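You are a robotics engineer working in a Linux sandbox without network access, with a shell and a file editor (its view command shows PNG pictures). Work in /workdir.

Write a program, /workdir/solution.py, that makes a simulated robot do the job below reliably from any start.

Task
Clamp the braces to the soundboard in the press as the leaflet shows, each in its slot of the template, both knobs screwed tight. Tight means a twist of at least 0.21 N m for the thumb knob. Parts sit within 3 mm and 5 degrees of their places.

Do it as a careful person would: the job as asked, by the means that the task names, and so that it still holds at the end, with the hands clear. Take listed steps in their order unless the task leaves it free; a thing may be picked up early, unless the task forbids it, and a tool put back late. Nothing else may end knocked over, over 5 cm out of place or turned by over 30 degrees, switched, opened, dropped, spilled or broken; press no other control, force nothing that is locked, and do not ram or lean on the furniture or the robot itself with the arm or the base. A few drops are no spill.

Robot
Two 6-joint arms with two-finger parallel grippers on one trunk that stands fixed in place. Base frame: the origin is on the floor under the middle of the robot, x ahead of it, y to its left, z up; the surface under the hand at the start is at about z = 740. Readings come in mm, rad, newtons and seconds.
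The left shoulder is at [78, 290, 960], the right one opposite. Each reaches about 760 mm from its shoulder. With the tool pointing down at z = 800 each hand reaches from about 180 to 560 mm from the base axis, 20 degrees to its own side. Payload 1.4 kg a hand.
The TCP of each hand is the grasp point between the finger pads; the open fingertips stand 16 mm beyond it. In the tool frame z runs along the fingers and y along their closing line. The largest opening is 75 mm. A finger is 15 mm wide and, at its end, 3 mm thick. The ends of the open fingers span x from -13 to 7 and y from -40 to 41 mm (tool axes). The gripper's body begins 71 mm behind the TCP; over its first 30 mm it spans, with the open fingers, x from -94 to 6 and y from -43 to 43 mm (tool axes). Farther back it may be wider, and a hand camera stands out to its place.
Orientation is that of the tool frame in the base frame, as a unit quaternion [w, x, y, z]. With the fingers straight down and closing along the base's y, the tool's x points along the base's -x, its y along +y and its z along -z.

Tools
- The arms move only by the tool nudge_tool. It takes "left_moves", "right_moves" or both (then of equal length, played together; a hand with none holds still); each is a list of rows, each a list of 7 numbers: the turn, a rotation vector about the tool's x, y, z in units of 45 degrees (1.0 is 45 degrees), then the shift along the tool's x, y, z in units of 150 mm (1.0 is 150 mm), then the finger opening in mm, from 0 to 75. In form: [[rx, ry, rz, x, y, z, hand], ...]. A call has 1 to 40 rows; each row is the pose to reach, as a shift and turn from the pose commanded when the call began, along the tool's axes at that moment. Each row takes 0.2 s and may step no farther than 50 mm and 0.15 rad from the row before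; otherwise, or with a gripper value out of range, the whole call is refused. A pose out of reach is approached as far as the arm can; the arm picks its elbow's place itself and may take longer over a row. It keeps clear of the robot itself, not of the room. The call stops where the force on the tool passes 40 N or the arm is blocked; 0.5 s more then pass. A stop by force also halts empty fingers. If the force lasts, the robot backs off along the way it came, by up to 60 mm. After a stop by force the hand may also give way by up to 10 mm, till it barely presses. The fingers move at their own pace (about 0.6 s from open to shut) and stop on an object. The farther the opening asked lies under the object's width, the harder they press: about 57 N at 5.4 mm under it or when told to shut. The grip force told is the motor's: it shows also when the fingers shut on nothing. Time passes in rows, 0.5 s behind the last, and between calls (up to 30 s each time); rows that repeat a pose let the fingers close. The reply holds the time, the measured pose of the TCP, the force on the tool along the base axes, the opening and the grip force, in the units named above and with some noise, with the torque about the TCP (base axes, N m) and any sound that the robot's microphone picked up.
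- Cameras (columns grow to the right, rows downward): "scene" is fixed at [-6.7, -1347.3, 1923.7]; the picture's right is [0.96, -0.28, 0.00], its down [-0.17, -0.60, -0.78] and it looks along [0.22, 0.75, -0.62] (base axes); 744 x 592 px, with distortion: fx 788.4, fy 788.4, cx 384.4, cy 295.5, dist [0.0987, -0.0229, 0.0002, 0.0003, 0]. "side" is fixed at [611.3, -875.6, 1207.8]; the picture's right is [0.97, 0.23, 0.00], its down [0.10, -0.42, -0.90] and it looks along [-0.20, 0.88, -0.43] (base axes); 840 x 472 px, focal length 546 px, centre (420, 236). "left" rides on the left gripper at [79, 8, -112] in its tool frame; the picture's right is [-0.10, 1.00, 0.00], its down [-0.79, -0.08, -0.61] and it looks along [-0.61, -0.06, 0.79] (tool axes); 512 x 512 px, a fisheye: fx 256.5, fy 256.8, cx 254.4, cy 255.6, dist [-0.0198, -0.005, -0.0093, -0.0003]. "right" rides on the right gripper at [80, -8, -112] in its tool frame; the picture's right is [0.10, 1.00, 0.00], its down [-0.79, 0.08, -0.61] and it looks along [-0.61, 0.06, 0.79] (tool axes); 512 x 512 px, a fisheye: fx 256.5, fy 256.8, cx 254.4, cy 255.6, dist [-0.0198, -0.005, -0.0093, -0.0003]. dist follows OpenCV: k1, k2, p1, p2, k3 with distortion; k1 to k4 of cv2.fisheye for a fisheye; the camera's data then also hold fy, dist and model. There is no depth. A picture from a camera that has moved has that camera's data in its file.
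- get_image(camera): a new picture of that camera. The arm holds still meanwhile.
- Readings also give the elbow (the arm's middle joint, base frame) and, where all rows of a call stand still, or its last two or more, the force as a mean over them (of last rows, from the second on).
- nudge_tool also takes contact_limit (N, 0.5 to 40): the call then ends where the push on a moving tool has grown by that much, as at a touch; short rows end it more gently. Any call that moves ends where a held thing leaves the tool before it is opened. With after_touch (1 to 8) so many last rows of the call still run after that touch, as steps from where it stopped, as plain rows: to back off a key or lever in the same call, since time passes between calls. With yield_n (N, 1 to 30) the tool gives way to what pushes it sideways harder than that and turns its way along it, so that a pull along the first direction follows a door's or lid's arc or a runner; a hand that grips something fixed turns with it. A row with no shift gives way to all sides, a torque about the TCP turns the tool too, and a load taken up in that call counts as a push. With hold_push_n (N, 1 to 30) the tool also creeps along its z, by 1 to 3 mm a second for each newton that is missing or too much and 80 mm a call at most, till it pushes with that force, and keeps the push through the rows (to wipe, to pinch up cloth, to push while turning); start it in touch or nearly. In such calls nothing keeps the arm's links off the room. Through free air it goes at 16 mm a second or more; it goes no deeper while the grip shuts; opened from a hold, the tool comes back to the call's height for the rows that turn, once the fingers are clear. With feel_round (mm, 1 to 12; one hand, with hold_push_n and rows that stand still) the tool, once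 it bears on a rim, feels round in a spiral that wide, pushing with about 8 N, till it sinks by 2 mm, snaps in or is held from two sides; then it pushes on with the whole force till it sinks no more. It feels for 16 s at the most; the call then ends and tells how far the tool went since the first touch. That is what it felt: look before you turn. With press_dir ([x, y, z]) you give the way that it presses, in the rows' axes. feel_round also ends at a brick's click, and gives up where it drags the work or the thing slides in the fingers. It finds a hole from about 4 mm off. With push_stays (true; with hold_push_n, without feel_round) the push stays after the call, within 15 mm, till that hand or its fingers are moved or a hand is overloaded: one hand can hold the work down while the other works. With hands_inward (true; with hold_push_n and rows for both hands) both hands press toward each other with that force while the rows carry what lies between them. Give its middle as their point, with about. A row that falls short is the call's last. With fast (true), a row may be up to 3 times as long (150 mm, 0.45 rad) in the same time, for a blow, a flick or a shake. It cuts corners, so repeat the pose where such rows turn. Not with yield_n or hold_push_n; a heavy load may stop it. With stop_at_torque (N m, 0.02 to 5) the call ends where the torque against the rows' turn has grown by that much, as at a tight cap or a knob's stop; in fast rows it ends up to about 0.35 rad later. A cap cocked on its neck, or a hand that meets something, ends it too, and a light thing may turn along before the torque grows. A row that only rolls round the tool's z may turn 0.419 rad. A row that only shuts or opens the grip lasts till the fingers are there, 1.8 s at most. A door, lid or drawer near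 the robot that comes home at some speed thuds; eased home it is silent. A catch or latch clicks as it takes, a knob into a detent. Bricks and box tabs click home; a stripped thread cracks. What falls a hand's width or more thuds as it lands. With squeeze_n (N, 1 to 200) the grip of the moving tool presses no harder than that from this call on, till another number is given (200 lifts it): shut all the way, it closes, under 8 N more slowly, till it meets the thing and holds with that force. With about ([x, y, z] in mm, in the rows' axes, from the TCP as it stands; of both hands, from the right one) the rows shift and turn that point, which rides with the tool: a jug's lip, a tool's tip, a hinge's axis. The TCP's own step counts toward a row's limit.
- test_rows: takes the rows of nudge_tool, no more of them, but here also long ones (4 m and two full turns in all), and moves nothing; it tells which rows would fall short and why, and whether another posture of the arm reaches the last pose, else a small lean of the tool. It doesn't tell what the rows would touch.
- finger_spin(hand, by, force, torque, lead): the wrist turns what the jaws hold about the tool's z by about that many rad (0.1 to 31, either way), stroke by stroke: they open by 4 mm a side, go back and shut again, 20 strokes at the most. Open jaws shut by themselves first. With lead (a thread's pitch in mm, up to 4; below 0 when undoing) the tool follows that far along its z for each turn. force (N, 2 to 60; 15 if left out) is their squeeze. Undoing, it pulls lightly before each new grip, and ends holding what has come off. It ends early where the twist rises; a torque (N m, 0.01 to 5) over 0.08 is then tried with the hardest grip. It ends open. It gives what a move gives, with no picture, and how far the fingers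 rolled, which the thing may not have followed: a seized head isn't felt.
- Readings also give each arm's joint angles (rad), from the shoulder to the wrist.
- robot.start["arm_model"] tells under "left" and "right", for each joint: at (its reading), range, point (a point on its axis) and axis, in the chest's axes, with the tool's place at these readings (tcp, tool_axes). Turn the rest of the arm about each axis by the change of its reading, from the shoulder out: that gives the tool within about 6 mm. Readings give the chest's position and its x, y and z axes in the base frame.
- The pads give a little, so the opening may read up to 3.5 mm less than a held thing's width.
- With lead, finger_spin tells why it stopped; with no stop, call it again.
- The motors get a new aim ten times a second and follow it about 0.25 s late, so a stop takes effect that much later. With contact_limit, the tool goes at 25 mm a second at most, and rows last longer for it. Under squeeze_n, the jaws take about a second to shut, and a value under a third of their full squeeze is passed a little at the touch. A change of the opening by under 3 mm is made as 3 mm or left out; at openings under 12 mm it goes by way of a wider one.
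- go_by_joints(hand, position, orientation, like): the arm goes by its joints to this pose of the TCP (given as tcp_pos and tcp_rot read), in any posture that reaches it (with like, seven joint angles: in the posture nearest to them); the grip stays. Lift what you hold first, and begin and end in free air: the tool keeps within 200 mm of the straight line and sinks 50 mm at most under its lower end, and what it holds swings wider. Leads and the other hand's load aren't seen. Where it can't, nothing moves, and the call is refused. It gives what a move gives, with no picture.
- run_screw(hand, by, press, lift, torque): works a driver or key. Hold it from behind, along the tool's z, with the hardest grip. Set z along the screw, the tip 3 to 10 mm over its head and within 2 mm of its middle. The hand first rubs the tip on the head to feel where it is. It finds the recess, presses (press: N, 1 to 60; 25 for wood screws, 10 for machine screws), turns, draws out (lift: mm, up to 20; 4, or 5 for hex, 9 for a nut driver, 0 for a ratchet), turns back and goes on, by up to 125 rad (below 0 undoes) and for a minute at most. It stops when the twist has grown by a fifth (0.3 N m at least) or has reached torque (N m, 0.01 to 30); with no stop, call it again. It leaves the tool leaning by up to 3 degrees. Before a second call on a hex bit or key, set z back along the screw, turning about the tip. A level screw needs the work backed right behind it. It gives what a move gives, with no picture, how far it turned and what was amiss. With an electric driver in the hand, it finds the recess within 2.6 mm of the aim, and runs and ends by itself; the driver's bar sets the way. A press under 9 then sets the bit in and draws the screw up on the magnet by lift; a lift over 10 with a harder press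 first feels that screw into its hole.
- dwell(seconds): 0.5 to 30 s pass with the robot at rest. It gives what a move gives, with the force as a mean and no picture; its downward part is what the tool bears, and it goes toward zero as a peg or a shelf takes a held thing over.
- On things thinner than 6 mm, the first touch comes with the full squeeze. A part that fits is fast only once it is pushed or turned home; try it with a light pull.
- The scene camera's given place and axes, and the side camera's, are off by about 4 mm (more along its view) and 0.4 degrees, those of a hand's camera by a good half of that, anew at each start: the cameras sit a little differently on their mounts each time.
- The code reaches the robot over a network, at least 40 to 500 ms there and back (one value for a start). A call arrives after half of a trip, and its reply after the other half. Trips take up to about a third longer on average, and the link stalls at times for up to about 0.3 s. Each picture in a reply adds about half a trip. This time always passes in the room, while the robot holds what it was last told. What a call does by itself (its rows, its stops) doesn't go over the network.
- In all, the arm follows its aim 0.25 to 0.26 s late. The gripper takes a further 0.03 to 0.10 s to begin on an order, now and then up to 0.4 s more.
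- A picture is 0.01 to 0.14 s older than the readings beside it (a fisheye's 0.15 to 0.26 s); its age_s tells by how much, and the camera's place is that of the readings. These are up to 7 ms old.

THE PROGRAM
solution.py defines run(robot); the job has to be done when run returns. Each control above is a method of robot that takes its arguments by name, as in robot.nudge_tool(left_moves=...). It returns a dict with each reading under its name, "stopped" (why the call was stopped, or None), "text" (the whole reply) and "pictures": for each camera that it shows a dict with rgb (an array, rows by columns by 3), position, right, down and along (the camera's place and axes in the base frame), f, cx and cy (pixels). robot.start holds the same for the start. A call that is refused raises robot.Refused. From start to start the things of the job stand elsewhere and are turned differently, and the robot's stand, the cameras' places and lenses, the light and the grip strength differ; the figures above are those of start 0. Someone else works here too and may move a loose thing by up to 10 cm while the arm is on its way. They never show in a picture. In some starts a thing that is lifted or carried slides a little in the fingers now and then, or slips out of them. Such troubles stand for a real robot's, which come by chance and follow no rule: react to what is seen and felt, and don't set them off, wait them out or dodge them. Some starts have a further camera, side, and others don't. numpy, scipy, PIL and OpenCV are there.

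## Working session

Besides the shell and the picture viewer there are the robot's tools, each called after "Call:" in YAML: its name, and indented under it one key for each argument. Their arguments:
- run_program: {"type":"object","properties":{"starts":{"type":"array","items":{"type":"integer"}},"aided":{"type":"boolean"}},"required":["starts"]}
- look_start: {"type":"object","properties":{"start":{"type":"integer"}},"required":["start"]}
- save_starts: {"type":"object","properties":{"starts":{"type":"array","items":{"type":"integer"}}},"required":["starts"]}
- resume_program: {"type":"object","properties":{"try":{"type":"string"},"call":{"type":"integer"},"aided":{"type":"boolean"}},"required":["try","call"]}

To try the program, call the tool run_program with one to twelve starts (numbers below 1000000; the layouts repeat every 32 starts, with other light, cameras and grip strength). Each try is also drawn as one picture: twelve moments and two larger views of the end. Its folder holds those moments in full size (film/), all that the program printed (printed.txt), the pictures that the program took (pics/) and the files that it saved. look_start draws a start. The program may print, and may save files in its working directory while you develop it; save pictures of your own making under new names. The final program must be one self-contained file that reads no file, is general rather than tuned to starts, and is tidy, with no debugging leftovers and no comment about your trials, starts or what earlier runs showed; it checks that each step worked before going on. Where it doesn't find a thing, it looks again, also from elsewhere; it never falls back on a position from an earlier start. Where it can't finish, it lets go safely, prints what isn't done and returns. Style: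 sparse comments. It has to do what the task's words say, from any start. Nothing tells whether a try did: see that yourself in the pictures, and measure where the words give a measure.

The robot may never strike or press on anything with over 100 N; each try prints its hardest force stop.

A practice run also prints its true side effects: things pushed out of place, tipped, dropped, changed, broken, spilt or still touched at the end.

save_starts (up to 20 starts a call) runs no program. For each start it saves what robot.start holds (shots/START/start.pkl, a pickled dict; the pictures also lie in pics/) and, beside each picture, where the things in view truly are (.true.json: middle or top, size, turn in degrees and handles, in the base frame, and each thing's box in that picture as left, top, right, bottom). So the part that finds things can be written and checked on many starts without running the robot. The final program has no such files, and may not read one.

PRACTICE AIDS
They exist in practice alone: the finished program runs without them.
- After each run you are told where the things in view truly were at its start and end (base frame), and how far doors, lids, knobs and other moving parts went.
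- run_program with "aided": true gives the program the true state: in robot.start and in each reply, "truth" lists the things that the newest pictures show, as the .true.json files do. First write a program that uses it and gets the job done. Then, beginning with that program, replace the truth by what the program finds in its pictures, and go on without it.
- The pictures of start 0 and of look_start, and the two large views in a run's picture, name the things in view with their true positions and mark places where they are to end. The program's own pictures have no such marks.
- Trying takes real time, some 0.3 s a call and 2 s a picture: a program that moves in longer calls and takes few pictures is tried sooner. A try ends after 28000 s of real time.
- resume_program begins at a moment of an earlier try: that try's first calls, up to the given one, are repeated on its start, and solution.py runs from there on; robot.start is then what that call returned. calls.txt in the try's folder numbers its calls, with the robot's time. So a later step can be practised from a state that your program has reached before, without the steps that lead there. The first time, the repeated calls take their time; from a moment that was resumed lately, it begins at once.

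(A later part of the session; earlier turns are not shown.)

```bash
cd /workdir && cat src/i_job.py; cat dev/hook.py; cat dev/x7.py; cat dev/sub.py; cat dev/tr.sh
```

```text
# The job

HALF_TURN = flat(yaw=np.pi)
CUES = {BOARD: wooden, TEMPLATE: orange, CAUL: wooden}


class Job(Hands):

    def __init__(self, robot):
        super().__init__(robot)
        self.plates, self.scanned, self.work = {}, set(), None

    def survey(self):
        x, y = self.press.X[:2, 3]
        for hand, shape in (('right', TEMPLATE), ('left', BOARD)):
            if shape not in self.plates:
                places = [(x + ahead, y + SIDE[hand] * aside) for aside in (280, 420) for ahead in (-70, -200, 50)]
                pic, fit = self.find(self.arm(hand), shape, TABLE + 24, CUES[shape], places)
                self.learn(pic, fit, TABLE + 24)
                self.plates[shape] = Thing(shape, levelled(fit.X, TABLE + 24))
                self.rests[shape] = Thing(REST, levelled(fit.X, TABLE))
                self.things += [self.plates[shape], self.rests[shape]]
        pic, fit = self.find(self.nearer((x, y)), CAUL, TABLE, wooden, [(x - 185, y), (x - 185, y + 80), (x - 185, y - 80)])
        self.plates[CAUL] = Thing(CAUL, levelled(fit.X, TABLE))
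        self.things.append(self.plates[CAUL])

    def look_for(self, name, count):
        """Scans new places till so many of these parts are known; while none is, it scans them all again from other sides."""
        side = 1 if name == KNOB.name else -1
        places = [(x, y * side) for y in (250, 500, 50, -250, -500) for x in (330, 500, 670)[::1 if y % 100 else -1]]
        for turn in (0, 45, -45):
            for place in places:
                if sum(t.trust > .58 for t in self.loose(name)) < count and place not in self.scanned:
                    self.scan(self.nearer(place), place, turn=turn)
                    self.scanned.add(place)
            if self.loose(name):
                return
            self.scanned, count = set(), 1
        raise Trouble(f'no {name} is to be seen')

    def inspect(self, thing):
        """Takes a close look at a small part; gives it as it is now seen."""
        self.work = thing
        self.forget(thing)
        for turn in (0, 40):
            near = [t for t in self.scan(self.nearer(thing.X[:3, 3]), thing.X[:3, 3], 200, 0, turn) if t.shape.name == thing.shape.name]
            if near:
                return min(near, key=lambda t: apart(t.X, thing.X))
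        raise Trouble(f'the {thing.shape.name} is not where it was')

    def choose(self, name, count, targets):
        """The loose part of this name that is handiest for the targets."""
        def cost(thing):
            move = best_move(self.models, UPRIGHT.get(name, KNOB).grasps, thing.X, targets, self.boxes([thing]), 20, 1.0)
            return (move.cost if move else 20) + 5 * (thing.trust < .58) + 30 * (thing.shape in LYING.values())

        astray = [t for t in self.loose(name) if self.on_press(t.X)]
        if astray:
            return astray[0]
        self.look_for(name, count - sum(t.shape.name == name for t in self.stack))
        return self.inspect(min(self.loose(name), key=cost))

    def fetch(self, thing, targets, rise):
        """Takes a thing by a grasp that suits one of the targets, putting it down on the way where that helps."""
        self.work = thing
        for stops in range(4):
            boxes = self.boxes([thing])
            move = direct = best_move(self.models, thing.shape.grasps, thing.X, targets, boxes, rise, 1.0)
            if not direct or direct.cost > 3 + 2 * stops:
                spots = [X for X in self.spots(thing) if np.abs(apply(X, HOLES) - apply(thing.X, HOLES)).max() > 15]
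                detour = spots and best_detour(self.models, thing.shape, thing.X, spots, targets, boxes, rise)
                if detour and (not direct or detour.cost + 1 + 2 * stops < direct.cost):
                    move = detour
            if not move:
                break
            arm = self.arm(move.hand)
            if not self.on_press(thing.X):
                thing.origin = thing.X
            self.take(arm, thing, move.grasp)
            if move is direct:
                return arm, move.to
            self.put(arm, move.to)
        raise Trouble(f'the {thing.shape.name} cannot be reached')

    def lay_plate(self, shape, z):
        thing = self.work = self.plates[shape]
        places = [shift(z=z)] + [shift(z=z) @ HALF_TURN] * (shape is CAUL)
        place = min(places, key=lambda T: abs(yaw_of(inv(self.press.X @ T) @ thing.X)))
        holes = apply(inv(self.press.X @ place) @ thing.X, HOLES) - HOLES
        arm = self.arms[self.busy]
        if np.abs(holes[:, :2]).max() > 8 or holes[:, 2].max() + z > STUD_TOP - 3:
            arm, X = self.fetch(thing, [self.press.X @ T for T in places], STUD_TOP + 8 - z)
            place = inv(self.press.X) @ X
            self.slide_down(arm, place, self.onto_studs(arm, place))
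        for _ in range(3):
            if self.proud(arm, thing, self.press, place, (0, SHANK_TOP - z)) < 4.3:
                return self.settled(thing, self.press.X @ place)
            move = best_move(self.models, shape.grasps, thing.X, [self.press.X @ place], self.boxes([thing]), 10, 1.0)
            if not move:
                break
            arm = self.arm(move.hand)
            self.take(arm, thing, move.grasp, 0)
            self.slide_down(arm, place, self.over(arm, self.press))
        raise Trouble(f'the {shape.name} hangs on the studs')

    def lay_caul(self):
        """Lays the caul; where that would stretch the arms too far, the press is drawn a little nearer first."""
        def handy(press):
            strains = efforts(self.models, CAUL.grasps, [press @ shift(z=CAUL_LEVEL)], 35)
            return (strains + [g.cost for g in CAUL.grasps]).min() < 3.3

        while not handy(self.press.X) and apart(self.press.X, self.press.origin) < 30 and not self.on_press(self.plates[CAUL].X):
            hand = self.nearer(self.press.X[:3, 3]).hand
            self.draw_press(next((d for d in range(20, 60, 5) if handy(drawn(self.press.X, hand, d - 8))), 60))
        self.lay_plate(CAUL, CAUL_LEVEL)

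    def settled(self, thing, X):
        thing.X, self.work = X, None
        self.stack.append(thing)

    def stand_up(self, thing):
        """Rolls a brace that lies on its side, held by its ends, so far that it comes to stand on its foot when let go."""
        spots = self.spots(thing)

        def rolled(way):
            return [spot @ shift(z=8.6) @ pose(rx(way * 77 * DEG)) @ shift(z=-thing.shape.top / 2) for spot in spots]

        arm, X = self.fetch(thing, rolled(1) + rolled(-1), 20)
        foot = foot_side(*self.sighting, thing.shape)
        if foot * X[2, 1] > 0:
            self.put(arm, thing.origin)
            arm, X = self.fetch(thing, rolled(-foot), 20)
        self.put(arm, X)
        thing.X = levelled(X, TABLE)
        return self.inspect(thing)

    def set_brace(self, name, slot):
        template = self.plates[TEMPLATE]
        targets = [template.X @ slot, template.X @ slot @ HALF_TURN]
        thing = self.choose(name, len(SLOTS[name]), targets)
        while thing.shape is not UPRIGHT[name]:
            thing = self.stand_up(thing)
        arm, X = self.fetch(thing, targets, 20)
        place = inv(template.X) @ X
        self.insert(arm, template, place, TEMPLATE.top)
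        self.let_go(arm, X, 8)
        if self.proud(arm, thing, template, place) > 2.2:
            raise Trouble(f'the {name} is not down in its slot')
        self.settled(thing, X)

    def start_knob(self, x):
        targets = [self.press.X @ flat(x, 0, THREAD_TOP, yaw) for yaw in np.arange(0, 360, 15) * DEG]
        middle = (self.press.X[0, 3] - 190, 0)
        if middle not in self.scanned:
            self.scan(self.arm('left'), middle)
            self.scanned.add(middle)
        thing = self.choose(KNOB.name, 2, targets)
        arm, X = self.fetch(thing, targets, 20)
        place = inv(self.press.X) @ X
        self.insert(arm, self.press, place, STUD_TOP - THREAD_TOP)
        self.let_go(arm, X, 10)
        if self.proud(arm, thing, self.press, place) > 6:
            raise Trouble('the knob is not on its stud')
        thing.turns, thing.idle, thing.tight = 0, [.08], False
        self.settled(thing, X)

    def tighten(self, x):
        """Screws the knob on this stud down, stroke by stroke, till the twist tells that it is tight."""
        place = shift(x, 0, CAUL_TOP)
        knob = min(self.stack, key=lambda t: apart(t.X, self.press.X @ place))
        seat = (self.press.X @ place)[:3, 3]
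        hand, grasp, start, end = best_sweep(self.models, seat, self.boxes([knob, self.press]))
        arm = self.arm(hand)
        arm.opening = grasp.opening
        self.travel(arm, arm.model.solve(shift(z=30) @ flat(*seat, start) @ grasp.G))
        seat = (self.base_in(arm.look(), self.press) @ place)[:3, 3]
        ready = flat(*seat, start) @ grasp.G
        arm.follow(arm.line(ready), .3)
        squeeze = 22
        while True:
            arm.settle(ready, 1.5, tries=2)
            arm.grip(0, squeeze_n=squeeze)
            if not 25 < arm.width < 35:
                raise Trouble('the fingers missed the knob')
            knob.turns += (start - end) / (2 * np.pi)
            step = 4 * DEG if knob.tight else 15 * DEG if knob.turns > 5.1 else start - end
            most = self.turn_knob(arm, seat, grasp, start, end, step, knob.idle)
            knob.tight = most > .17
            if most >= TIGHT:
                break
            if knob.turns > 14:
                raise Trouble('the knob does not get tight')
            squeeze = min(squeeze + 6 * knob.tight, 50)
        arm.rise(30)
        if self.proud(arm, knob, self.press, place) > 3.5:
            raise Trouble('the knob is tight before it is down')

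    def clear_template(self, thing):
        """Takes a brace that lies astray on the template back to the mat."""
        template, width = self.plates[TEMPLATE], SIZES[thing.shape.name][1]
        grasps = [g for slack in (14, 22) for g in pinches((0, 0), 90 * DEG, width, 1.5, slack, (22 - slack) / 4)]
        for tilt in (15, 30, 0):
            pic = self.oversee(self.nearer(template.X[:3, 3]), template, template.X[:3, 3], 250, tilt)
            X = stray(self.uncovered(pic, [t for t in self.stack if t.shape in SMALL], 3), template.X)
            move = X is not None and best_move(self.models, grasps, X, self.spots(thing), self.boxes())
            if move:
                arm, thing.X = self.arm(move.hand), X
                self.travel(arm, arm.model.solve(shift(z=45) @ X @ move.grasp.A))
                if self.seize(arm, thing, move.grasp, 14):
                    arm.rise(55, .3)
                    return self.put(arm, move.to)

    def find_plate(self, thing):
        """Looks for a plate around the place where it was last, and on the studs."""
        point, shape, loose = thing.X[:3, 3], thing.shape, spread(np.array([3, 3, 2]), np.array([4, 4, 8]))
        hung = [self.press.X @ shift(z=z) for z in (8, SHANK_TOP, STUD_TOP)]
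        for step in ((0, 0), (-70, 0), (0, 90), (0, -90), (70, 0)):
            pic = self.view(self.nearer(point), np.r_[point[:2] + step, TABLE + 24], 340, 10)
            starts = [thing.X, *hung] + [X for z in (TABLE, TABLE + 24) for X in guesses(pic, shape, z, CUES[shape], 3)]
            fit = max((fit_at(pic, shape.edges, X, loose) for X in starts), key=lambda f: f.good * f.share)
            if fit.share > .55 and fit.good > len(shape.edges.P) / 8:
                thing.X = fit.X
                return self.things.append(thing)
        raise Trouble(f'the {shape.name} is not to be seen')

    def find_again(self, thing):
        if thing.shape is KNOB and thing in self.things and self.on_press(thing.X):
            return
        self.forget(thing)
        if thing.shape not in SMALL:
            return self.find_plate(thing)
        if thing.shape is not KNOB and self.on_press(thing.X):
            self.clear_template(thing)
            self.forget(thing)
        self.scan(self.nearer(thing.X[:3, 3]), thing.X[:3, 3])

    def spot_for(self, arm):
        """A handy place on the mat for the small part that this arm holds."""
        thing, spots = arm.held, self.spots(arm.held)
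        costs = efforts([arm.model], [thing.grasp], [*spots, thing.origin])[0, :-1, 0] + [apart(X, arm.tool()) / 300 for X in spots]
        free = (spots[k] for k in np.argsort(costs) if np.isfinite(costs[k]) and hand_clear(spots[k] @ thing.grasp.G, thing.grasp.opening, self.boxes()))
        return next(free, thing.origin)

    def free_hand(self):
        """Lifts the hand clear and puts down what it still holds."""
        arm = self.arms[self.busy]
        if arm.held and not arm.holds():
            arm.held.X, arm.held = arm.tool() @ arm.held.X, None
        if not arm.held:
            arm.grip(max(arm.opening, arm.width + 8))
        arm.rise(55)
        arm.anchor()
        if arm.held:
            self.put(arm, self.spot_for(arm) if arm.held.shape in SMALL else arm.held.origin)

    def recover(self):
        self.free_hand()
        if self.stack:
            with contextlib.suppress(Trouble):
                self.track_press(self.arms[self.busy])
        if self.work:
            self.find_again(self.work)
            self.work = None

    def steps(self):
        yield 'finding the press', self.find_press, ()
        yield 'finding the plates', self.survey, ()
        yield 'the soundboard', self.lay_plate, (BOARD, 0)
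        yield 'the template', self.lay_plate, (TEMPLATE, BOARD.top)
        for name, slots in SLOTS.items():
            for k, slot in enumerate(slots, 1):
                yield f'{name} {k}', self.set_brace, (name, slot)
        yield 'the caul', self.lay_caul, ()
        for words, x in (('left', STUD), ('right', -STUD)):
            yield f'putting on the {words} knob', self.start_knob, (x,)
        for words, x in (('tightening the left', STUD), ('tightening the right', -STUD), ('rechecking the left', STUD)):
            yield f'{words} knob', self.tighten, (x,)

    def attempt(self, step, args, refused):
        for trial in range(10):
            try:
                if trial:
                    self.recover()
                step(*args)
                return True
            except (Trouble, refused) as trouble:
                print('Trouble:', trouble)
        return False

    def withdraw(self):
        self.free_hand()
        self.park(self.arms[self.busy])


def run(robot):
    job = Job(robot)
    steps = list(job.steps())
    while steps and job.attempt(*steps[0][1:], robot.Refused):
        steps.pop(0)
    job.attempt(job.withdraw, (), robot.Refused)
    print('Not done: ' + ', '.join(words for words, _, _ in steps) if steps else 'The braces are clamped and both knobs are tight.')


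import pickle, time, os, copy, traceback
np.set_printoptions(precision=2, suppress=True, linewidth=170)
REC = {'pics': [], 'calls': [], 'notes': []}
_look, _note = Arm.look, Arm.note
NOW = {'t': 0.0, 'call': 0, 'reply': None}


def say(*a):
    with open('log.txt', 'a') as f:
        print(f"[{NOW['t']:.0f}s c{NOW['call']} p{len(REC['pics']) - 1}]", *a, file=f)


def look_(self):
    pic = _look(self)
    REC['pics'].append(dict(hand=self.hand, q=pic.q, T=pic.T, cov=pic.cov, width=self.width, mount=self.model.mount, eye=self.model.eye(),
                            gains=self.gains, f=pic.f, c=pic.c, k=pic.k, t=NOW['t'], call=NOW['call'], fits=[], truth=NOW.get('truth')))
    pic.rec = REC['pics'][-1]
    return pic


def note_(self, reply):
    _note(self, reply)
    NOW['t'], NOW['reply'] = reply['t'], reply
    REC['calls'].append((self.hand, reply['t'], self.q.copy(), getattr(self, 'aim', self.q).copy(), self.width, reply[self.hand + '_force'], reply[self.hand + '_ft_torque'], NOW['call'], self.model.tool(self.q)))
    for line in reply.get('text', '').split('\n'):
        if 'sound' in line or 'heard' in line:
            say(line)


Arm.look, Arm.note = look_, note_
_fit = Fit.__init__


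def fit_(self, pic, E, guess, cov, reach=None):
    _fit(self, pic, E, guess, cov, reach)
    if hasattr(pic, 'rec'):
        pic.rec['fits'].append(dict(E=len(E.P), top=round(float(E.P[:, 2].max()), 1), guess=guess, cov=cov, C=self.C, good=self.good, share=self.share))


Fit.__init__ = fit_


class Counted:
    def __init__(self, robot):
        self.robot, self.start, self.Refused = robot, robot.start, robot.Refused

    def __getattr__(self, name):
        f = getattr(self.robot, name)

        def call(**kw):
            r = f(**kw)
            NOW['call'] += 1
            if 'truth' in r:
                NOW['truth'] = r['truth']
            return r
        return call


def dump():
    pickle.dump(REC, open('rec.pkl', 'wb'))


def freeze(o, memo):
    if isinstance(o, Shape):
        return ('@shape', o.name, o.top)
    if isinstance(o, Counted):
        return ('@robot',)
    if isinstance(o, (list, tuple)):
        return type(o)(freeze(v, memo) for v in o)
    if isinstance(o, dict):
        return {freeze(k, memo): freeze(v, memo) for k, v in o.items()}
    if type(o).__name__ in globals() and hasattr(o, '__dict__'):
        if id(o) in memo:
            return ('@ref', id(o))
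        memo.add(id(o))
        return ('@obj', id(o), type(o).__name__, freeze(o.__dict__, memo))
    return o


def thaw(o, memo, robot):
    if isinstance(o, tuple) and o and isinstance(o[0], str) and o[0][:1] == '@':
        if o[0] == '@shape':
            return next(s for s in [v for v in globals().values() if isinstance(v, Shape)] + [*UPRIGHT.values(), *LYING.values()] if (s.name, s.top) == o[1:])
        if o[0] == '@robot':
            return robot
        if o[0] == '@ref':
            return memo[o[1]]
        memo[o[1]] = new = object.__new__(globals()[o[2]])
        new.__dict__.update(thaw(o[3], memo, robot))
        return new
    if isinstance(o, (list, tuple)):
        return type(o)(thaw(v, memo, robot) for v in o)
    if isinstance(o, dict):
        return {thaw(k, memo, robot): thaw(v, memo, robot) for k, v in o.items()}
    return o


def checkpoint(b, name):
    pickle.dump((NOW['call'], freeze(b, set())), open(f'ck_{name}.pkl', 'wb'))
    pass


def restored(robot, cls):
    robot = Counted(robot)
    if 'STATE' not in globals():
        return cls(robot), True
    import base64, zlib
    NOW['call'], state = pickle.loads(zlib.decompress(base64.b64decode(STATE)))
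    b = thaw(state, {}, robot)
    b.__class__ = cls
    for arm in b.arms.values():
        arm.__dict__.setdefault('gains', 1.0)
    return b, False


_send = Arm.send
REC['sends'] = []


def send_(self, aims, pace=1.0, **options):
    before, aim = self.q.copy(), self.aim.copy()
    try:
        return _send(self, aims, pace, **options)
    finally:
        r = NOW['reply']
        REC['sends'].append(dict(hand=self.hand, q0=before, aim0=aim, aims=np.clip(aims, Q_MIN, Q_MAX), q=self.q.copy(), pace=pace, call=NOW['call'], t=NOW['t'],
                                 held=self.held.shape.name if self.held else None, F=r[self.hand + '_force'], M=r[self.hand + '_ft_torque'], opt=options))


Arm.send = send_


def traced(cls, name, after):
    f = getattr(cls, name)

    def g(self, *a, **k):
        c = NOW['call']
        r = f(self, *a, **k)
        after(self, r, NOW['call'] - c, *a, **k)
        return r
    setattr(cls, name, g)


def _heights(self, r, n, arm, level, keys):
    say('   keys', r.ravel(), 'shares', [round(f['share'], 2) for f in REC['pics'][-1]['fits']])


traced(Hands, 'offsets', _heights)
traced(Arm, 'mend', lambda self, r, n, measure, within, tries: within < .6 and say('   mend', n, measure()[0]))
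traced(Hands, 'take', lambda self, r, n, arm, thing, grasp, *a: say('took', f'@{arm.tool()[0, 3]:.0f},{arm.tool()[1, 3]:.0f} lean {np.linalg.norm(rvec(grasp.A[:3, :3] @ grasp.G[:3, :3].T)) / DEG:.0f}', thing.shape.name, arm.hand, 'tilt', grasp.tilt, apply(grasp.G, [2, 0, 14]), 'span', round(grasp.span, 1), 'width', round(arm.width, 1), 'calls', n))

traced(Bench, 'scan', lambda self, r, n, arm, point, *a, **k: say('scan', np.round(point[:2]), [f"{t.shape.name[:4]}{t.shape.top}@{t.X[0, 3]:.0f},{t.X[1, 3]:.0f} {t.trust:.2f}" for t in r]))

_rub = Hands.rub


def rub_(self, arm, seat, offsets, enough):
    out, r = [str((inv(seat) @ arm.tool() @ arm.held.X)[:3, 3].round(1)) + ':'] * bool(len(offsets)), False
    for o in offsets:
        r = _rub(self, arm, seat, [o], enough)
        out.append(str((inv(seat) @ arm.tool() @ arm.held.X)[:3, 3].round(1)))
        if r:
            break
    out and say('   rub', r, *out)
    return r


Hands.rub = rub_


def truth_of(name):
    return [(np.round(t['centre']).astype(int).tolist(), round(t['yaw']), round(t['tilt'])) for t in NOW.get('truth') or [] if name in t['name'] and 'rest' not in t['name']]


traced(Hands, 'proud', lambda self, r, n, arm, thing, *a: say('proud', thing.shape.name, round(r, 1), [round(f['share'], 2) for f in REC['pics'][-1]['fits']], [t for t in truth_of(thing.shape.name) if t[0][2] > 758]))
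traced(Hands, 'turn_knob', lambda self, r, n, arm, seat, grasp, start, end, step, idle: say('   stroke', arm.hand, grasp.tilt, round(start / DEG), round(end / DEG), f'most {r:.2f} idle {np.median(idle):.2f} calls {n}'))
traced(Job, "find_again", lambda self, r, n, thing: say('again', thing.shape.name, untwist(thing.X), truth_of(thing.shape.name)))


def print(*a, **k):
    import builtins
    if k or a[0] != 'Trouble:':
        builtins.print(*a, **k)
    if not k:
        say('##', *a)


def run(robot):
    b, fresh = restored(robot, Job)
    for key, value in dict(scanned=set(), work=None, idle={}, done=0).items():
        b.__dict__.setdefault(key, value)
    for t in b.things:
        t.__dict__.setdefault('origin', t.X)
    b.done = globals().get('FIRST', b.done)
    steps = list(b.steps())[:globals().get('LAST', 99)]
    steps = [(n, (lambda *a: None) if k in globals().get('SKIP', ()) else f, a) for k, (n, f, a) in enumerate(steps)]
    t0 = time.time()
    try:
        while b.done < len(steps) and b.attempt(*steps[b.done][1:], robot.Refused):
            b.done += 1
            say('done', steps[b.done - 1][0], f'real {time.time() - t0:.0f}')
            checkpoint(b, str(b.done))
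        b.attempt(b.withdraw, (), robot.Refused)
        print('left:', [s[0] for s in steps[b.done:]][:1], f'real {time.time() - t0:.0f}')
    except Exception:
        say(traceback.format_exc()[-900:])
        print('crash')
    finally:
        dump()


_sound = Hands.sound


def sound_(self, arm, base, beside):
    before = arm.held.X[:3, 3].copy()
    _sound(self, arm, base, beside)
    say('   sound', arm.held.X[:3, 3] - before)


Hands.sound = sound_
traced(Job, 'stand_up', lambda self, r, n, thing: say('stood', r.shape.top, truth_of(thing.shape.name)))
traced(Hands, 'put', lambda self, r, n, arm, X: say('put', untwist(X)))
_foot = foot_side


def foot_side(pic, fit, shape):
    r = _foot(pic, fit, shape)
    say('   foot', r, 'eye', inv(fit.C)[:3, 3], [round(f['share'], 2) for f in pic.rec['fits']], round(yaw_of(fit.X) / DEG), [t for t in truth_of(shape.name) if t[2] > 45])
    return r
traced(Hands, 'track_press', lambda self, r, n, arm: say('press', self.press.X[:2, 3], round(yaw_of(self.press.X) / DEG, 1), [round(f['share'], 2) for f in REC['pics'][-1]['fits']], truth_of('orange')))
traced(Hands, 'draw_press', lambda self, r, n, d: say('drew', d, n))
def sub(f,a,b,n=1):
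    s=open('/workdir/src/'+f).read(); assert s.count(a)>=1,(f,a); assert n==0 or s.count(a)==n,(f,a,s.count(a)); open('/workdir/src/'+f,'w').write(s.replace(a,b))
def swap(f,name,new):
    import re
    s=open('/workdir/src/'+f).read()
    m=re.search(r'^( *)(def|class) '+name+r'\b.*\n(?:(?:\1 +.*)?\n)*',s,re.M); assert m,name
    old=m.group(0); tail=old[len(old.rstrip('\n')):]
    open('/workdir/src/'+f,'w').write(s[:m.start()]+(new.strip('\n')+tail if new.strip() else '')+s[m.end():])
#!/bin/bash
# troubles of a run, with repeats folded
for d in /workdir/runs/$1_start*; do echo "== $(basename $d) $(grep -c . $d/log.txt) lines"; grep -E "##|Error|File" $d/log.txt | sed -e 's/## Trouble: //' -e 's/; the commanded pose.*//' -e 's/the \(left\|right\) arm was stopped: //' | awk '{k=$0; sub(/^\[[^]]*\] /,"",k); if(k==last){n++} else {if(n)printf " (+%d)",n; if(NR>1)printf "\n"; printf "  %s",substr($0,1,150); n=0}; last=k} END{if(n)printf " (+%d)",n; printf "\n"}'; done
```

```bash
cd /workdir && cat dev/plan.py; cat dev/ck.py; cat dev/caulset.py; cat dev/load.py; ls runs | tail -30; cp -r src /tmp/src_before_040
```

```text
exec(open('/workdir/dev/lay.py').read())
import sys
def bench(s):
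    L=layout(s); b=object.__new__(Job); b.models=[Model('left'),Model('right')]
    b.press=Thing(PRESS,L['press']); b.stack=[]; b.mat=np.zeros((len(MAP_Y),len(MAP_X)),bool)
    b.plates={BOARD:Thing(BOARD,L['board']),TEMPLATE:Thing(TEMPLATE,L['template']),CAUL:Thing(CAUL,L['caul'])}
    b.rests={k:Thing(REST,levelled(b.plates[k].X,TABLE)) for k in (BOARD,TEMPLATE)}
    b.things=[b.press,*b.plates.values(),*b.rests.values()]
    return b,L
def tell(m):
    if not m: return 'NONE'
    g=m.grasp; p=apply(g.G,[2,0,14])
    return f'{m.cost:.1f}{m.hand[0].upper()}({p[0]:.0f},{p[1]:.0f})t{g.tilt}'
def plan(b,thing,targets,rise):
    out=[]
    for stops in range(4):
        boxes=b.boxes([thing])
        move=direct=best_move(b.models,thing.shape.grasps,thing.X,targets,boxes,rise,1.0)
        if not direct or direct.cost>3+2*stops:
            spots=b.spots(thing)
            detour=spots and best_detour(b.models,thing.shape,thing.X,spots,targets,boxes,rise)
            if detour and (not direct or detour.cost+1+2*stops<direct.cost): move=detour
        out.append(tell(move))
        if not move: break
        thing.X=move.to
        if move is direct: break
    return '>'.join(out)
if __name__=='__main__':
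  for s in [int(a) for a in sys.argv[1:]] or range(32):
    b,L=bench(s); row=[]
    for shape,z in ((BOARD,0),(TEMPLATE,2),(CAUL,18)):
        T=[b.press.X@shift(z=z)]+[b.press.X@shift(z=z)@HALF_TURN]*(shape is CAUL)
        row.append(plan(b,b.plates[shape],T,STUD_TOP+8-z)); b.plates[shape].X=T[0]
    print(s,int(b.press.X[0,3]),' | '.join(row))
exec(open('/workdir/dev/plan.py').read().split("if __name__")[0])
_h=open('/workdir/dev/hook.py').read()
class Counted: pass
exec(_h[_h.index('def thaw'):_h.index('def checkpoint')])
def ck(path):
    return thaw(pickle.load(open('/workdir/runs/'+path,'rb'))[1],{},None)
exec(open('/workdir/dev/load.py').read())
def caul_pics(pattern):
    """pictures with the held caul threaded on the studs"""
    for run in sorted(glob.glob('/workdir/runs/'+pattern)):
        if not os.path.exists(run+'/rec.pkl'): continue
        R,get=load(os.path.basename(run)); n=0
        for i,m in enumerate(R['pics']):
            F=m['fits']; H=[f for f in F if f['top']>32 and f['top']<33]
            if len(H)<4 or F[-1] is H[-1] or not 19<m['width']<24 or not m.get('truth'): continue
            c=[x for x in m['truth'] if 'caul' in x['name']]
            if c and 799<c[0]['centre'][2]<821:
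                n+=1
                if n<=2: yield os.path.basename(run),i,get(i),max(H,key=lambda f:f['share']+.08*(f is H[0])),F[-1]
if __name__=='__main__':
    for run,i,pic,cf,pf in caul_pics('03[1-7]*'):
        e=inv(pf['C'])@cf['C']; eye=inv(cf['C'])[:3,3]; s=np.sign(eye[0])*np.sign(e[0,0])
        print(run,i,pic.hand,'eye',eye.round(),'toward eye',(apply(e,HOLES).mean(0)[:2]*s).round(1),round(cf['share'],2))
exec(open('/workdir/dev/e.py').read().replace('__file__','"/workdir/dev/e.py"'))
def load(run):
    R=pickle.load(open(f'/workdir/runs/{run}/rec.pkl','rb'))
    files=[f for f in sorted(glob.glob(f'/workdir/runs/{run}/pics/*.png'),key=lambda f:int(os.path.basename(f).split('_')[0])) if not os.path.basename(f).startswith('000') and ('left' in f or 'right' in f)]
    def get(i):
        m=R['pics'][i]
        f=files[i-len(R['pics'])]
        pic=Picture(dict(rgb=cv2.imread(f)[...,::-1],f=m['f'][0],fy=m['f'][1],cx=m['c'][0],cy=m['c'][1],dist=m['k']),m.get('gains',1.0))
        pic.T,pic.cov,pic.q,pic.hand,pic.meta=m['T'],m['cov'],m['q'],m['hand'],m
        return pic.without(pic.shadow(finger_lumps(m['width'])+BODY,inv(m['mount']),2))
    return R,get
def truth(start):
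    out={}
    for f in glob.glob(f'/workdir/shots/{start%32}/pics/*.true.json'):
        d=json.load(open(f))
        for t in (d['things'] if isinstance(d,dict) and 'things' in d else d):
            out[json.dumps({k:v for k,v in t.items() if 'box' not in k},sort_keys=True)]=t
    return list(out.values())
def crop(pic,items,uv,half=40,k=3,gain=1.5,label='',mask=False):
    im=draw(pic,items,k,gain,mask); im=np.pad(im,((half*k,half*k),(half*k,half*k),(0,0)))
    x,y=(np.clip(511-np.round(uv),0,511)*k).astype(int); im=im[y:y+2*half*k,x:x+2*half*k].copy()
    cv2.putText(im,label,(2,12),0,.42,(255,255,0),1)
    return im
def shapes_by_len():
    return {len(s.edges.P):s for s in [PRESS,BOARD,TEMPLATE,CAUL,KNOB,*LYING.values(),*UPRIGHT.values()]}
def shown(get,i,k=2,only=None,gain=1.4):
    pic=get(i); S=shapes_by_len()
    return draw(pic,[(S[f['E']].edges.coloured((0,0,0)),f['C']) for f in pic.meta['fits'] if f['E'] in S and (only is None or S[f['E']] in only)],k,gain,label=str(i))
def calls(R,a,b,X=None):
    for c in R['calls']:
        if a<=c[7]<=b:
            T=c[8] if X is None else inv(X)@c[8]
            print(c[7],f'{c[1]:.1f}',apply(T,[2,0,14]).round(1),f'w{c[4]:.1f}','F',np.array(c[5]),'M',np.array(c[6]),'lag',((c[3]-c[2])/DEG).round(1))
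def held_view(run,ids,half=60,k=4,both=False):
    R,get=load(run); S=shapes_by_len(); out=[]
    for i in ids:
        pic=get(i); F=pic.meta['fits']
        items=[(S[f['E']].edges.coloured((0,0,0)),f['C']) for f in F if f["E"] in S]
        out.append(crop(pic,items if both else items[:1],pic.lens(F[0]['C'][None,:3,3])[0],half,k,1.4,f'{run[4:]} {i}'))
    return out
def over_view(run,ids,half=70,k=3):
    R,get=load(run); S=shapes_by_len(); out=[]
    for i in ids:
        pic=get(i); F=pic.meta['fits']; H=[f for f in F if f['E'] in S and S[f['E']] in SMALL]
        items=[(S[H[0]['E']].edges.coloured((0,0,0)),H[0]['C'])] if H else []
        items+=[(TEMPLATE.edges,f['C']) for f in F if f['E'] not in S and f['E']>200]
        out.append(crop(pic,items,pic.lens((H or F)[0]['C'][None,:3,3])[0],half,k,1.4,f'{run[4:]} {i}'))
    return out
033_start33
033_start36
033_start37
033_start40
033_start41
033_start45
033_start49
033_start50
033_start52
033_start56
033_start57
033_start59
034_start43
034_start72
034_start75
035_start75
036_start75
037_start100
037_start101
037_start104
037_start107
037_start109
037_start113
037_start114
037_start116
037_start120
037_start121
037_start97
037_start98
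039_start109
```

```bash
cd /workdir && dev/tr.sh 037; cat dev/x11.py
```

```text
== 037_start100 293 lines
  [299s c144 p45] the cross brace is not where it was
  [961s c456 p114] the fan brace does not go in
  [1055s c507 p127] the tail block cannot be reached (+4)
  [2380s c1119 p215] ## left: [] real 2178
== 037_start101 11 lines
  [40s c22 p8] the press is not to be seen (+9)
  [490s c251 p89] ## left: ['finding the press'] real 360
== 037_start104 285 lines
  [654s c362 p94] the fan brace does not go in (+1)
  [2298s c1175 p203] stopped in row 13 (left hand): the force on the tool passed its limit at 40 N (the readings are from after the stop)
  [2315s c1184 p204] ## left: [] real 2171
== 037_start107 207 lines
  [1748s c932 p146] the press is not where it was
  [1816s c971 p151] ## left: [] real 1744
== 037_start109 610 lines
  [123s c64 p18] stopped in row 9 (left hand): the held thing left the tool
  [272s c151 p43] the cross brace is not where it was
  [725s c384 p101] the fan brace is not at its place
  [809s c437 p120] the fingers missed the fan brace (+1)
  [1157s c641 p176] no fan brace is to be seen (+9)
  [2560s c1554 p590] ## left: ['fan brace 3'] real 1949
== 037_start113 369 lines
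  [1060s c626 p169] the caul does not go onto the studs (+1)
  [1667s c960 p262] the press is not where it was
  [2558s c1402 p292] ## left: [] real 2610
== 037_start114 202 lines
  [749s c425 p107] the caul is not seen in the fingers (+1)
  [1666s c890 p149] ## left: [] real 1590
== 037_start116 186 lines
  [604s c361 p89] stopped in row 11 (right hand): the held thing left the tool
  [1498s c837 p144] ## left: [] real 1452
== 037_start120 196 lines
  [1567s c814 p149] ## left: [] real 1518
== 037_start121 195 lines
  [177s c99 p27] stopped in row 15 (left hand): the held thing left the tool
  [261s c154 p45] the cross brace is not where it was
  [1527s c833 p147] ## left: [] real 1498
== 037_start97 223 lines
  [361s c198 p53] the fingers missed the cross brace
  [659s c377 p104] the template is not where it was
  [1719s c903 p168] ## left: [] real 1648
== 037_start98 163 lines
  [1381s c675 p125] ## left: [] real 1358


def run(robot):
    b = Job(Counted(robot))
    arm = b.arm('right')
    arm.anchor()
    b.park(arm)
    rng = np.random.default_rng(0)
    for bend in (45, 32, 27, 22, 17):
        q = np.array([6.3, 52 + (27 - bend) / 2, bend + CRANK / DEG, 40, 105, 45]) * DEG
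        b.travel(arm, q)
        for k in range(4):
            step = np.array([0, .7, -1.4, .7, 0, 0]) * DEG * (1 if k % 2 else -1)
            arm.follow([q + step], .3, False)
            out = [((arm.q - q - step) / DEG)[1:4].round(2)]
            for n in range(3):
                arm.send([arm.aim] * 2 if n < 2 else [arm.led(arm.q)] * 2)
                out.append(((arm.q - q - step) / DEG)[1:4].round(2))
            say(bend, k, *out, NOW['reply']['right_joint angles'][2])
```

```bash
cd /workdir && grep -n -B3 -A25 "fan brace is not at its place" runs/037_start109/log.txt | cut -c1-220 | head -90; cat dev/ins.py
```

```text
102-[687s c367 p97]    rub True [-2.8  0.9  1.1]: [-2.8  0.9  1.1]
103-[714s c374 p97]    rub False [-2.8  0.9  1.1]: [ 3.  -2.9  0.8] [-1.6 -3.2  1.2] [ 2.  -7.9  1.2] [0.9 0.7 1.1] [ 4.6 -5.9  0.7] [-1.6  1.4  1.2] [ 1.1 -2.4  1. ]
104-[714s c375 p98]    keys [ 0.73 -2.71  1.39  0.73 -2.51  1.05] shares [0.19, 0.17, 0.17, 0.27, 0.94]
105:[725s c384 p101] ## Trouble: the fan brace is not at its place
106-[732s c389 p102] press [582.38 -10.94] 89.7 [0.88] [([586, -10, 770], -90, 0)]
107-[741s c397 p106] scan [584. -60.] []
108-[741s c397 p106] again fan brace [  0.     0.     1.56 584.19 -60.17 766.  ] [([591, -54, 781], -89, 0), ([619, -54, 774], 97, 0), ([712, -261, 748], -42, 0)]
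109-[744s c399 p107] scan [ 670 -500] []
110-[747s c401 p108] scan [ 500 -500] []
111-[749s c403 p109] scan [ 330 -500] ['tail16@347,-491 0.84']
112-[753s c405 p110] scan [330 -50] []
113-[756s c407 p111] scan [500 -50] []
114-[758s c409 p112] scan [670 -50] []
115-[766s c412 p113] scan [330 250] ['knob17@536,378 0.61']
116-[768s c414 p114] scan [500 250] ['knob17@534,376 0.70', 'knob17@653,395 0.64']
117-[771s c416 p115] scan [670 250] ['knob17@655,396 0.70']
118-[774s c418 p116] scan [670 500] ['knob17@657,393 0.72']
119-[776s c420 p117] scan [500 500] ['knob17@537,374 0.73']
120-[779s c422 p118] scan [330 500] []
121-[785s c425 p119] scan [ 708. -271.] ['fan 16@709,-271 0.89']
122-[809s c437 p120] ## Trouble: the fingers missed the fan brace
123-[819s c442 p121] press [584.78 -13.99] 89.4 [0.89] [([586, -10, 770], -90, 0)]
124-[822s c444 p122] scan [ 708. -268.] ['fan 7@712,-261 0.77']
125-[822s c444 p122] again fan brace [  -0.     -0.      2.39  708.22 -267.71  740.24] [([591, -54, 781], -89, 0), ([619, -54, 774], 97, 0), ([716, -257, 743], -45, 90)]
126-[824s c446 p123] scan [ 712. -261.] ['fan 7@713,-265 0.82']
127-[843s c456 p124] ## Trouble: the fingers missed the fan brace
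128-[853s c461 p125] press [584.63 -14.74] 89.4 [0.89] [([586, -10, 770], -90, 0)]
129-[856s c463 p126] scan [ 712. -265.] ['fan 7@715,-258 0.76']
130-[856s c463 p126] again fan brace [  -0.      0.      2.34  712.14 -264.83  740.91] [([591, -54, 781], -89, 0), ([619, -54, 774], 97, 0), ([719, -255, 743], -49, 90)]
import re,sys,glob
for d in sorted(glob.glob(f'/workdir/runs/{sys.argv[1]}_start*')):
    cur=None
    for l in open(d+'/log.txt'):
        m=re.search(r'took @\S+ lean (\d+) (.*?) (left|right) tilt (\S+) .* span (\S+)',l)
        if m: cur=[d[-8:].replace('start','').strip('_t'),l.split()[2][:-1],m[2][:4],'end' if float(m[5]) in (68,40) else 'side',m[4]] if m[2][:3] in sys.argv[2] else None; first=True
        if cur is None: continue
        if 'sound' in l: cur.append('S%.1f'%float(re.findall(r'-?[\d.]+(?:e-?\d+)?',l.split('sound')[1])[2]))
        if ' rub ' in l:
            v=[[float(x) for x in s.split()] for s in re.findall(r'\[([-\d. e+]+)\]',l)]
            cur.append(('' if 'True' in l else '!')+'>'.join(f'{p[2]:.1f}' for p in (v[:1]+v[1:][-1:] if len(v)>5 else v if v[0]!=v[1] else v[:1]))+f'(y{v[-1][1]:+.0f})')
        if 'proud' in l or 'Trouble' in l: print(*cur,'|',re.sub(r' \[.*','',l.split('] ',1)[1].strip())[-26:]); cur=None
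```

```bash
cd /workdir && awk '/\[9[0-9][0-9]s|\[10[0-9][0-9]s|\[11[0-9][0-9]s|\[12[0-9][0-9]s/' runs/037_start100/log.txt | grep -v "keys\|mend" | cut -c1-200 | head -70
```

```text
[916s c433 p110]    rub False [-1.9 -0.7  7.3]: [2.8 1.2 7.4] [-5.1  1.4  7.2] [3.7 1.9 7.6] [-8.5  2.1  7.4]
[959s c455 p114]    rub False [0.8 2.1 6.6]: [1.6 4.1 7.5] [-3.7  4.   7.1] [4.8 5.8 7.4] [-9.5  5.7  6.8]
[961s c456 p114] ## Trouble: the fan brace does not go in
[981s c465 p114] put [   0.      0.      3.14  516.   -152.    740.  ]
[984s c467 p115] press [590.49  37.41] 89.6 [0.87] [([586, 40, 770], -90, 0)]
[986s c469 p116] scan [ 516. -152.] ['fan 16@508,-153 0.84']
[986s c469 p116] again fan brace [   0.      0.      3.14  516.   -152.    740.  ] [([586, -5, 774], -90, 0), ([620, -5, 774], -83, 0), ([507, -150, 748], 0, 0)]
[989s c471 p117] scan [ 508. -153.] ['fan 16@506,-154 0.79']
[1009s c482 p119] took @496,-153 lean 0 fan brace right tilt 40 [10.    0.   13.25] span 7.0 width 5.8 calls 11
[1022s c488 p121]    sound [0.34 0.01 1.75]
[1035s c497 p124]    rub True [ 0.4 -0.8  4.6]: [ 0.4 -0.8  4.6]
[1043s c499 p124]    rub True [ 0.4 -0.8  4.6]: [-0.4 -0.1  0.8] [-0.6  0.5 -0.2]
[1051s c505 p126] proud fan brace 0.6 [0.86, 0.94] [([585, -5, 774], -90, 0), ([619, -5, 774], -83, 0), ([552, -4, 774], 83, 0)]
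[1051s c505 p126] done fan brace 3 real 926
[1055s c507 p127] scan [ 754. -247.] ['tail16@755,-244 0.64']
[1055s c507 p127] ## Trouble: the tail block cannot be reached
[1066s c512 p128] press [590.63  37.31] 89.6 [0.88] [([586, 40, 770], -90, 0)]
[1069s c514 p129] scan [ 755. -244.] ['tail16@758,-243 0.66']
[1069s c514 p129] again tail block [  -0.     -0.      1.5   755.44 -243.91  740.95] [([751, -240, 748], 97, 0)]
[1072s c516 p130] scan [ 758. -243.] ['tail16@755,-244 0.64']
[1072s c516 p130] ## Trouble: the tail block cannot be reached
[1082s c521 p131] press [589.97  37.5 ] 89.7 [0.88] [([586, 40, 770], -90, 0)]
[1086s c523 p132] scan [ 755. -244.] ['tail16@758,-244 0.61']
[1086s c523 p132] again tail block [  -0.     -0.      1.5   755.42 -243.94  741.23] [([751, -240, 748], 97, 0)]
[1088s c525 p133] scan [ 758. -244.] ['tail16@755,-243 0.52']
[1088s c525 p133] ## Trouble: the tail block cannot be reached
[1099s c530 p134] press [589.48  37.89] 89.7 [0.87] [([586, 40, 770], -90, 0)]
[1103s c532 p135] scan [ 755. -243.] ['tail16@758,-243 0.58']
[1103s c532 p135] again tail block [   0.      0.      1.19  755.41 -243.1   739.25] [([751, -240, 748], 97, 0)]
[1106s c534 p136] scan [ 500 -250] []
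[1108s c536 p137] scan [ 670 -250] ['tail16@759,-244 0.60']
[1111s c538 p138] scan [ 759. -244.] ['tail16@757,-245 0.53']
[1111s c538 p138] ## Trouble: the tail block cannot be reached
[1122s c543 p139] press [590.26  37.38] 89.6 [0.86] [([586, 40, 770], -90, 0)]
[1125s c545 p140] scan [ 757. -245.] ['tail16@758,-244 0.57']
[1125s c545 p140] again tail block [  -0.     -0.      1.42  756.67 -244.87  740.82] [([751, -240, 748], 97, 0)]
[1129s c547 p141] scan [ 670 -500] []
[1131s c549 p142] scan [ 500 -500] []
[1134s c551 p143] scan [ 330 -500] []
[1139s c553 p144] scan [330 -50] []
[1142s c555 p145] scan [500 -50] []
[1144s c557 p146] scan [670 -50] ['tail16@758,-241 0.59']
[1147s c559 p147] scan [ 758. -241.] ['tail16@753,-244 0.58']
[1147s c559 p147] ## Trouble: the tail block cannot be reached
[1158s c564 p148] press [590.14  38.45] 89.7 [0.88] [([586, 40, 770], -90, 0)]
[1162s c566 p149] scan [ 753. -244.] ['tail16@757,-244 0.57']
[1162s c566 p149] again tail block [  -0.     -0.      1.41  753.27 -244.06  740.75] [([751, -240, 748], 97, 0)]
[1170s c569 p150] scan [330 250] ['knob17@408,517 0.63', 'knob17@536,465 0.59']
[1173s c571 p151] scan [500 250] ['knob17@535,462 0.70']
[1176s c573 p152] scan [670 250] []
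[1179s c575 p153] scan [670 500] ['knob17@537,461 0.81']
[1181s c577 p154] scan [500 500] ['knob17@409,514 0.81']
[1184s c579 p155] scan [330 500] []
[1191s c582 p156] scan [ 757. -244.] ['tail16@756,-246 0.80']
[1210s c591 p158] took @747,-245 lean 0 tail block right tilt 50 [ 0.    0.   13.62] span 40.0 width 38.9 calls 9
[1224s c597 p158] put [   0.      0.      1.05  356.   -280.    740.  ]
[1242s c606 p160] took @354,-293 lean 0 tail block right tilt 30 [-6.    0.   12.73] span 16.0 width 15.0 calls 9
[1255s c613 p162]    sound [0.   0.04 1.38]
[1287s c628 p165]    rub False [2.1 1.6 6.9]: [-0.1  2.4  7.2] [1.7 1.2 6.7] [-2.7  2.7  7.4] [1.9 1.3 6.7]
[1299s c637 p168]    rub True [-1.1  0.3  1.7]: [-1.1  0.3  1.7]
```

```bash
cd /workdir && cat runs/039_start109/log.txt | cut -c1-160; cat dev/lay.py | head -40; cat dev/e.py
```

```text
[12s c7 p-1] 45 0 [ 0.41 -0.3   0.09] [ 0.41 -0.3   0.09] [ 0.4  -0.3   0.09] [ 0.4  -0.29  0.11] 0.0
[17s c11 p-1] 45 1 [ 0.1  -0.65  0.3 ] [ 0.09 -0.65  0.31] [ 0.09 -0.64  0.31] [ 0.09 -0.66  0.3 ] 0.0
[22s c15 p-1] 45 2 [-0.05  0.76 -0.22] [-0.06  0.76 -0.22] [-0.06  0.75 -0.23] [-0.07  0.75 -0.22] 0.0
[27s c19 p-1] 45 3 [-0.19 -0.23 -0.2 ] [-0.21 -0.19 -0.2 ] [-0.21 -0.19 -0.2 ] [-0.21 -0.19 -0.2 ] 0.0
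[33s c24 p-1] 32 0 [-0.03  0.42 -0.29] [-0.04  0.42 -0.3 ] [-0.01  0.34 -0.27] [-0.    0.33 -0.28] 0.0
[38s c28 p-1] 32 1 [-0.14  0.03 -0.32] [-0.14  0.03 -0.32] [-0.16  0.04 -0.32] [-0.16  0.12 -0.33] 0.0
[44s c32 p-1] 32 2 [-0.31  1.02 -0.64] [-0.31  0.75 -0.63] [-0.31  0.74 -0.63] [-0.32  0.74 -0.63] 0.0
[48s c36 p-1] 32 3 [-0.58 -0.08 -0.08] [-0.58 -0.07 -0.08] [-0.58 -0.07 -0.07] [-0.59 -0.08 -0.08] 0.0
[56s c41 p-1] 27 0 [ 0.1  -0.15  0.01] [ 0.09 -0.16  0.01] [ 0.09 -0.16  0.01] [ 0.09 -0.16  0.01] 0.0
[60s c45 p-1] 27 1 [ 0.38 -0.86  0.4 ] [ 0.39 -0.74  0.4 ] [ 0.39 -0.74  0.4 ] [ 0.33 -0.66  0.39] 0.0
[66s c49 p-1] 27 2 [ 0.6  -0.28  0.41] [ 0.61 -0.28  0.4 ] [ 0.6  -0.29  0.4 ] [ 0.62 -0.28  0.4 ] 0.0
[71s c53 p-1] 27 3 [-0.35 -0.16  0.09] [-0.32 -0.2   0.09] [-0.32 -0.2   0.09] [-0.31 -0.31  0.09] 0.0
[77s c58 p-1] 22 0 [ 0.2   0.56 -0.22] [ 0.2   0.56 -0.22] [ 0.2   0.56 -0.22] [ 0.21  0.56 -0.22] 0.0
[82s c62 p-1] 22 1 [ 0.2  -0.39 -0.09] [ 0.19 -0.4  -0.09] [ 0.19 -0.4  -0.09] [ 0.27 -0.59 -0.04] 0.0
[88s c66 p-1] 22 2 [-0.88  1.14 -0.62] [-0.87  0.17 -0.5 ] [-0.87  0.17 -0.5 ] [-0.9   0.14 -0.52] 0.0
[93s c70 p-1] 22 3 [ 0.06 -0.69  0.2 ] [ 0.09 -0.77  0.23] [ 0.09 -0.77  0.23] [ 0.12 -0.76  0.33] 0.0
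[99s c75 p-1] 17 0 [-0.38 -0.36 -0.12] [-0.37 -0.34 -0.2 ] [-0.36 -0.33 -0.19] [-0.62 -0.24 -0.39] 0.0
[104s c79 p-1] 17 1 [ 1.16 -1.78  0.7 ] [ 1.16 -1.78  0.7 ] [ 1.2  -1.87  0.71] [ 1.2  -1.87  0.71] 0.0
[109s c83 p-1] 17 2 [-0.17  0.24 -0.38] [-0.18  0.16 -0.4 ] [-0.19  0.16 -0.4 ] [-0.01 -0.09 -0.23] 0.0
[115s c87 p-1] 17 3 [-0.58  0.71 -0.61] [-0.58  0.71 -0.61] [-0.58  0.71 -0.61] [-0.58  0.71 -0.49] 0.0
exec(open('/workdir/dev/load.py').read())
def layout(s):
    L={}
    for t in truth(s): L.setdefault(t['name'],{})[tuple(t['centre'])]=t
    L={k:list(v.values()) for k,v in L.items()}
    P={4:(585,40),7:(485,-60),8:(585,-10),9:(535,40),16:(535,-10),13:(585,-10)}
    p=L['press base'][0]['centre'][:2] if 'press base' in L else P[s%32]
    out={'press':flat(*p,764,90*DEG)}
    for k,n in (('spruce soundboard','board'),('orange template','template')):
        t=L[k][0]; out[n]=flat(*t['centre'][:2],764,(t['yaw']+180)*DEG)
    t=L['clear caul'][0]; out['caul']=flat(*t['centre'][:2],740,t['yaw']*DEG)
    out['small']=[(k,flat(*t['centre'][:2],t['foot_top_z'][0],t['yaw']*DEG),t['tilt']) for k in ('cross brace','fan brace','tail block','thumb knob') for t in L[k]]
    t=L['brace holder'][0]; out['holder']=flat(*t['centre'][:2],740,(t['yaw']+90)*DEG)
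    return out
import os,pickle,glob,json,time,copy
_root=os.path.dirname(os.path.dirname(os.path.abspath(__file__)))
for _f in sorted(glob.glob(_root+'/src/*.py')): exec(compile(open(_f).read(),_f,'exec'))
exec(open(_root+'/dev/plot.py').read())
np.set_printoptions(precision=2,suppress=True,linewidth=170)
def grid(ims,cols,out,size=None):
    ims=[np.clip(i,0,255).astype(np.uint8) for i in ims]
    if size: ims=[cv2.resize(i,size,interpolation=cv2.INTER_AREA if size[0]<i.shape[1] else cv2.INTER_CUBIC) for i in ims]
    h,w=max(i.shape[0] for i in ims),max(i.shape[1] for i in ims); rows=(len(ims)+cols-1)//cols
    W=np.zeros((rows*h,cols*w,3),np.uint8)
    for k,i in enumerate(ims): W[(k//cols)*h:(k//cols)*h+i.shape[0],(k%cols)*w:(k%cols)*w+i.shape[1]]=i
    cv2.imwrite(out,W[...,::-1])
def draw(pic,items,k=2,gain=1.4,mask=False,label=''):
    im=pic.img*gain
    if mask: im=im*(.6+.4*pic.free[...,None])+(1-pic.free[...,None])*[0,0,50]
    im=cv2.resize(np.clip(im,0,255).astype(np.uint8),None,fx=k,fy=k,interpolation=cv2.INTER_CUBIC)
    for E,C in items:
        idx,uv,n,J=locate(pic,E,C)
        if not len(idx): continue
        off,st=find_edges(pic,uv,n,E.w[idx],E.kind[idx]==2,2)
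        for p,o,f in zip(uv,off,st>3):
            cv2.circle(im,tuple(int(round(v*4)) for v in (p+.5)*k-.5),3,(0,255,0) if f and abs(o)<.8 else (255,0,255),-1,cv2.LINE_AA,2)
    im=im[::-1,::-1].copy()
    if label: cv2.putText(im,label,(5,18),0,.55,(255,255,0),2)
    return im
```

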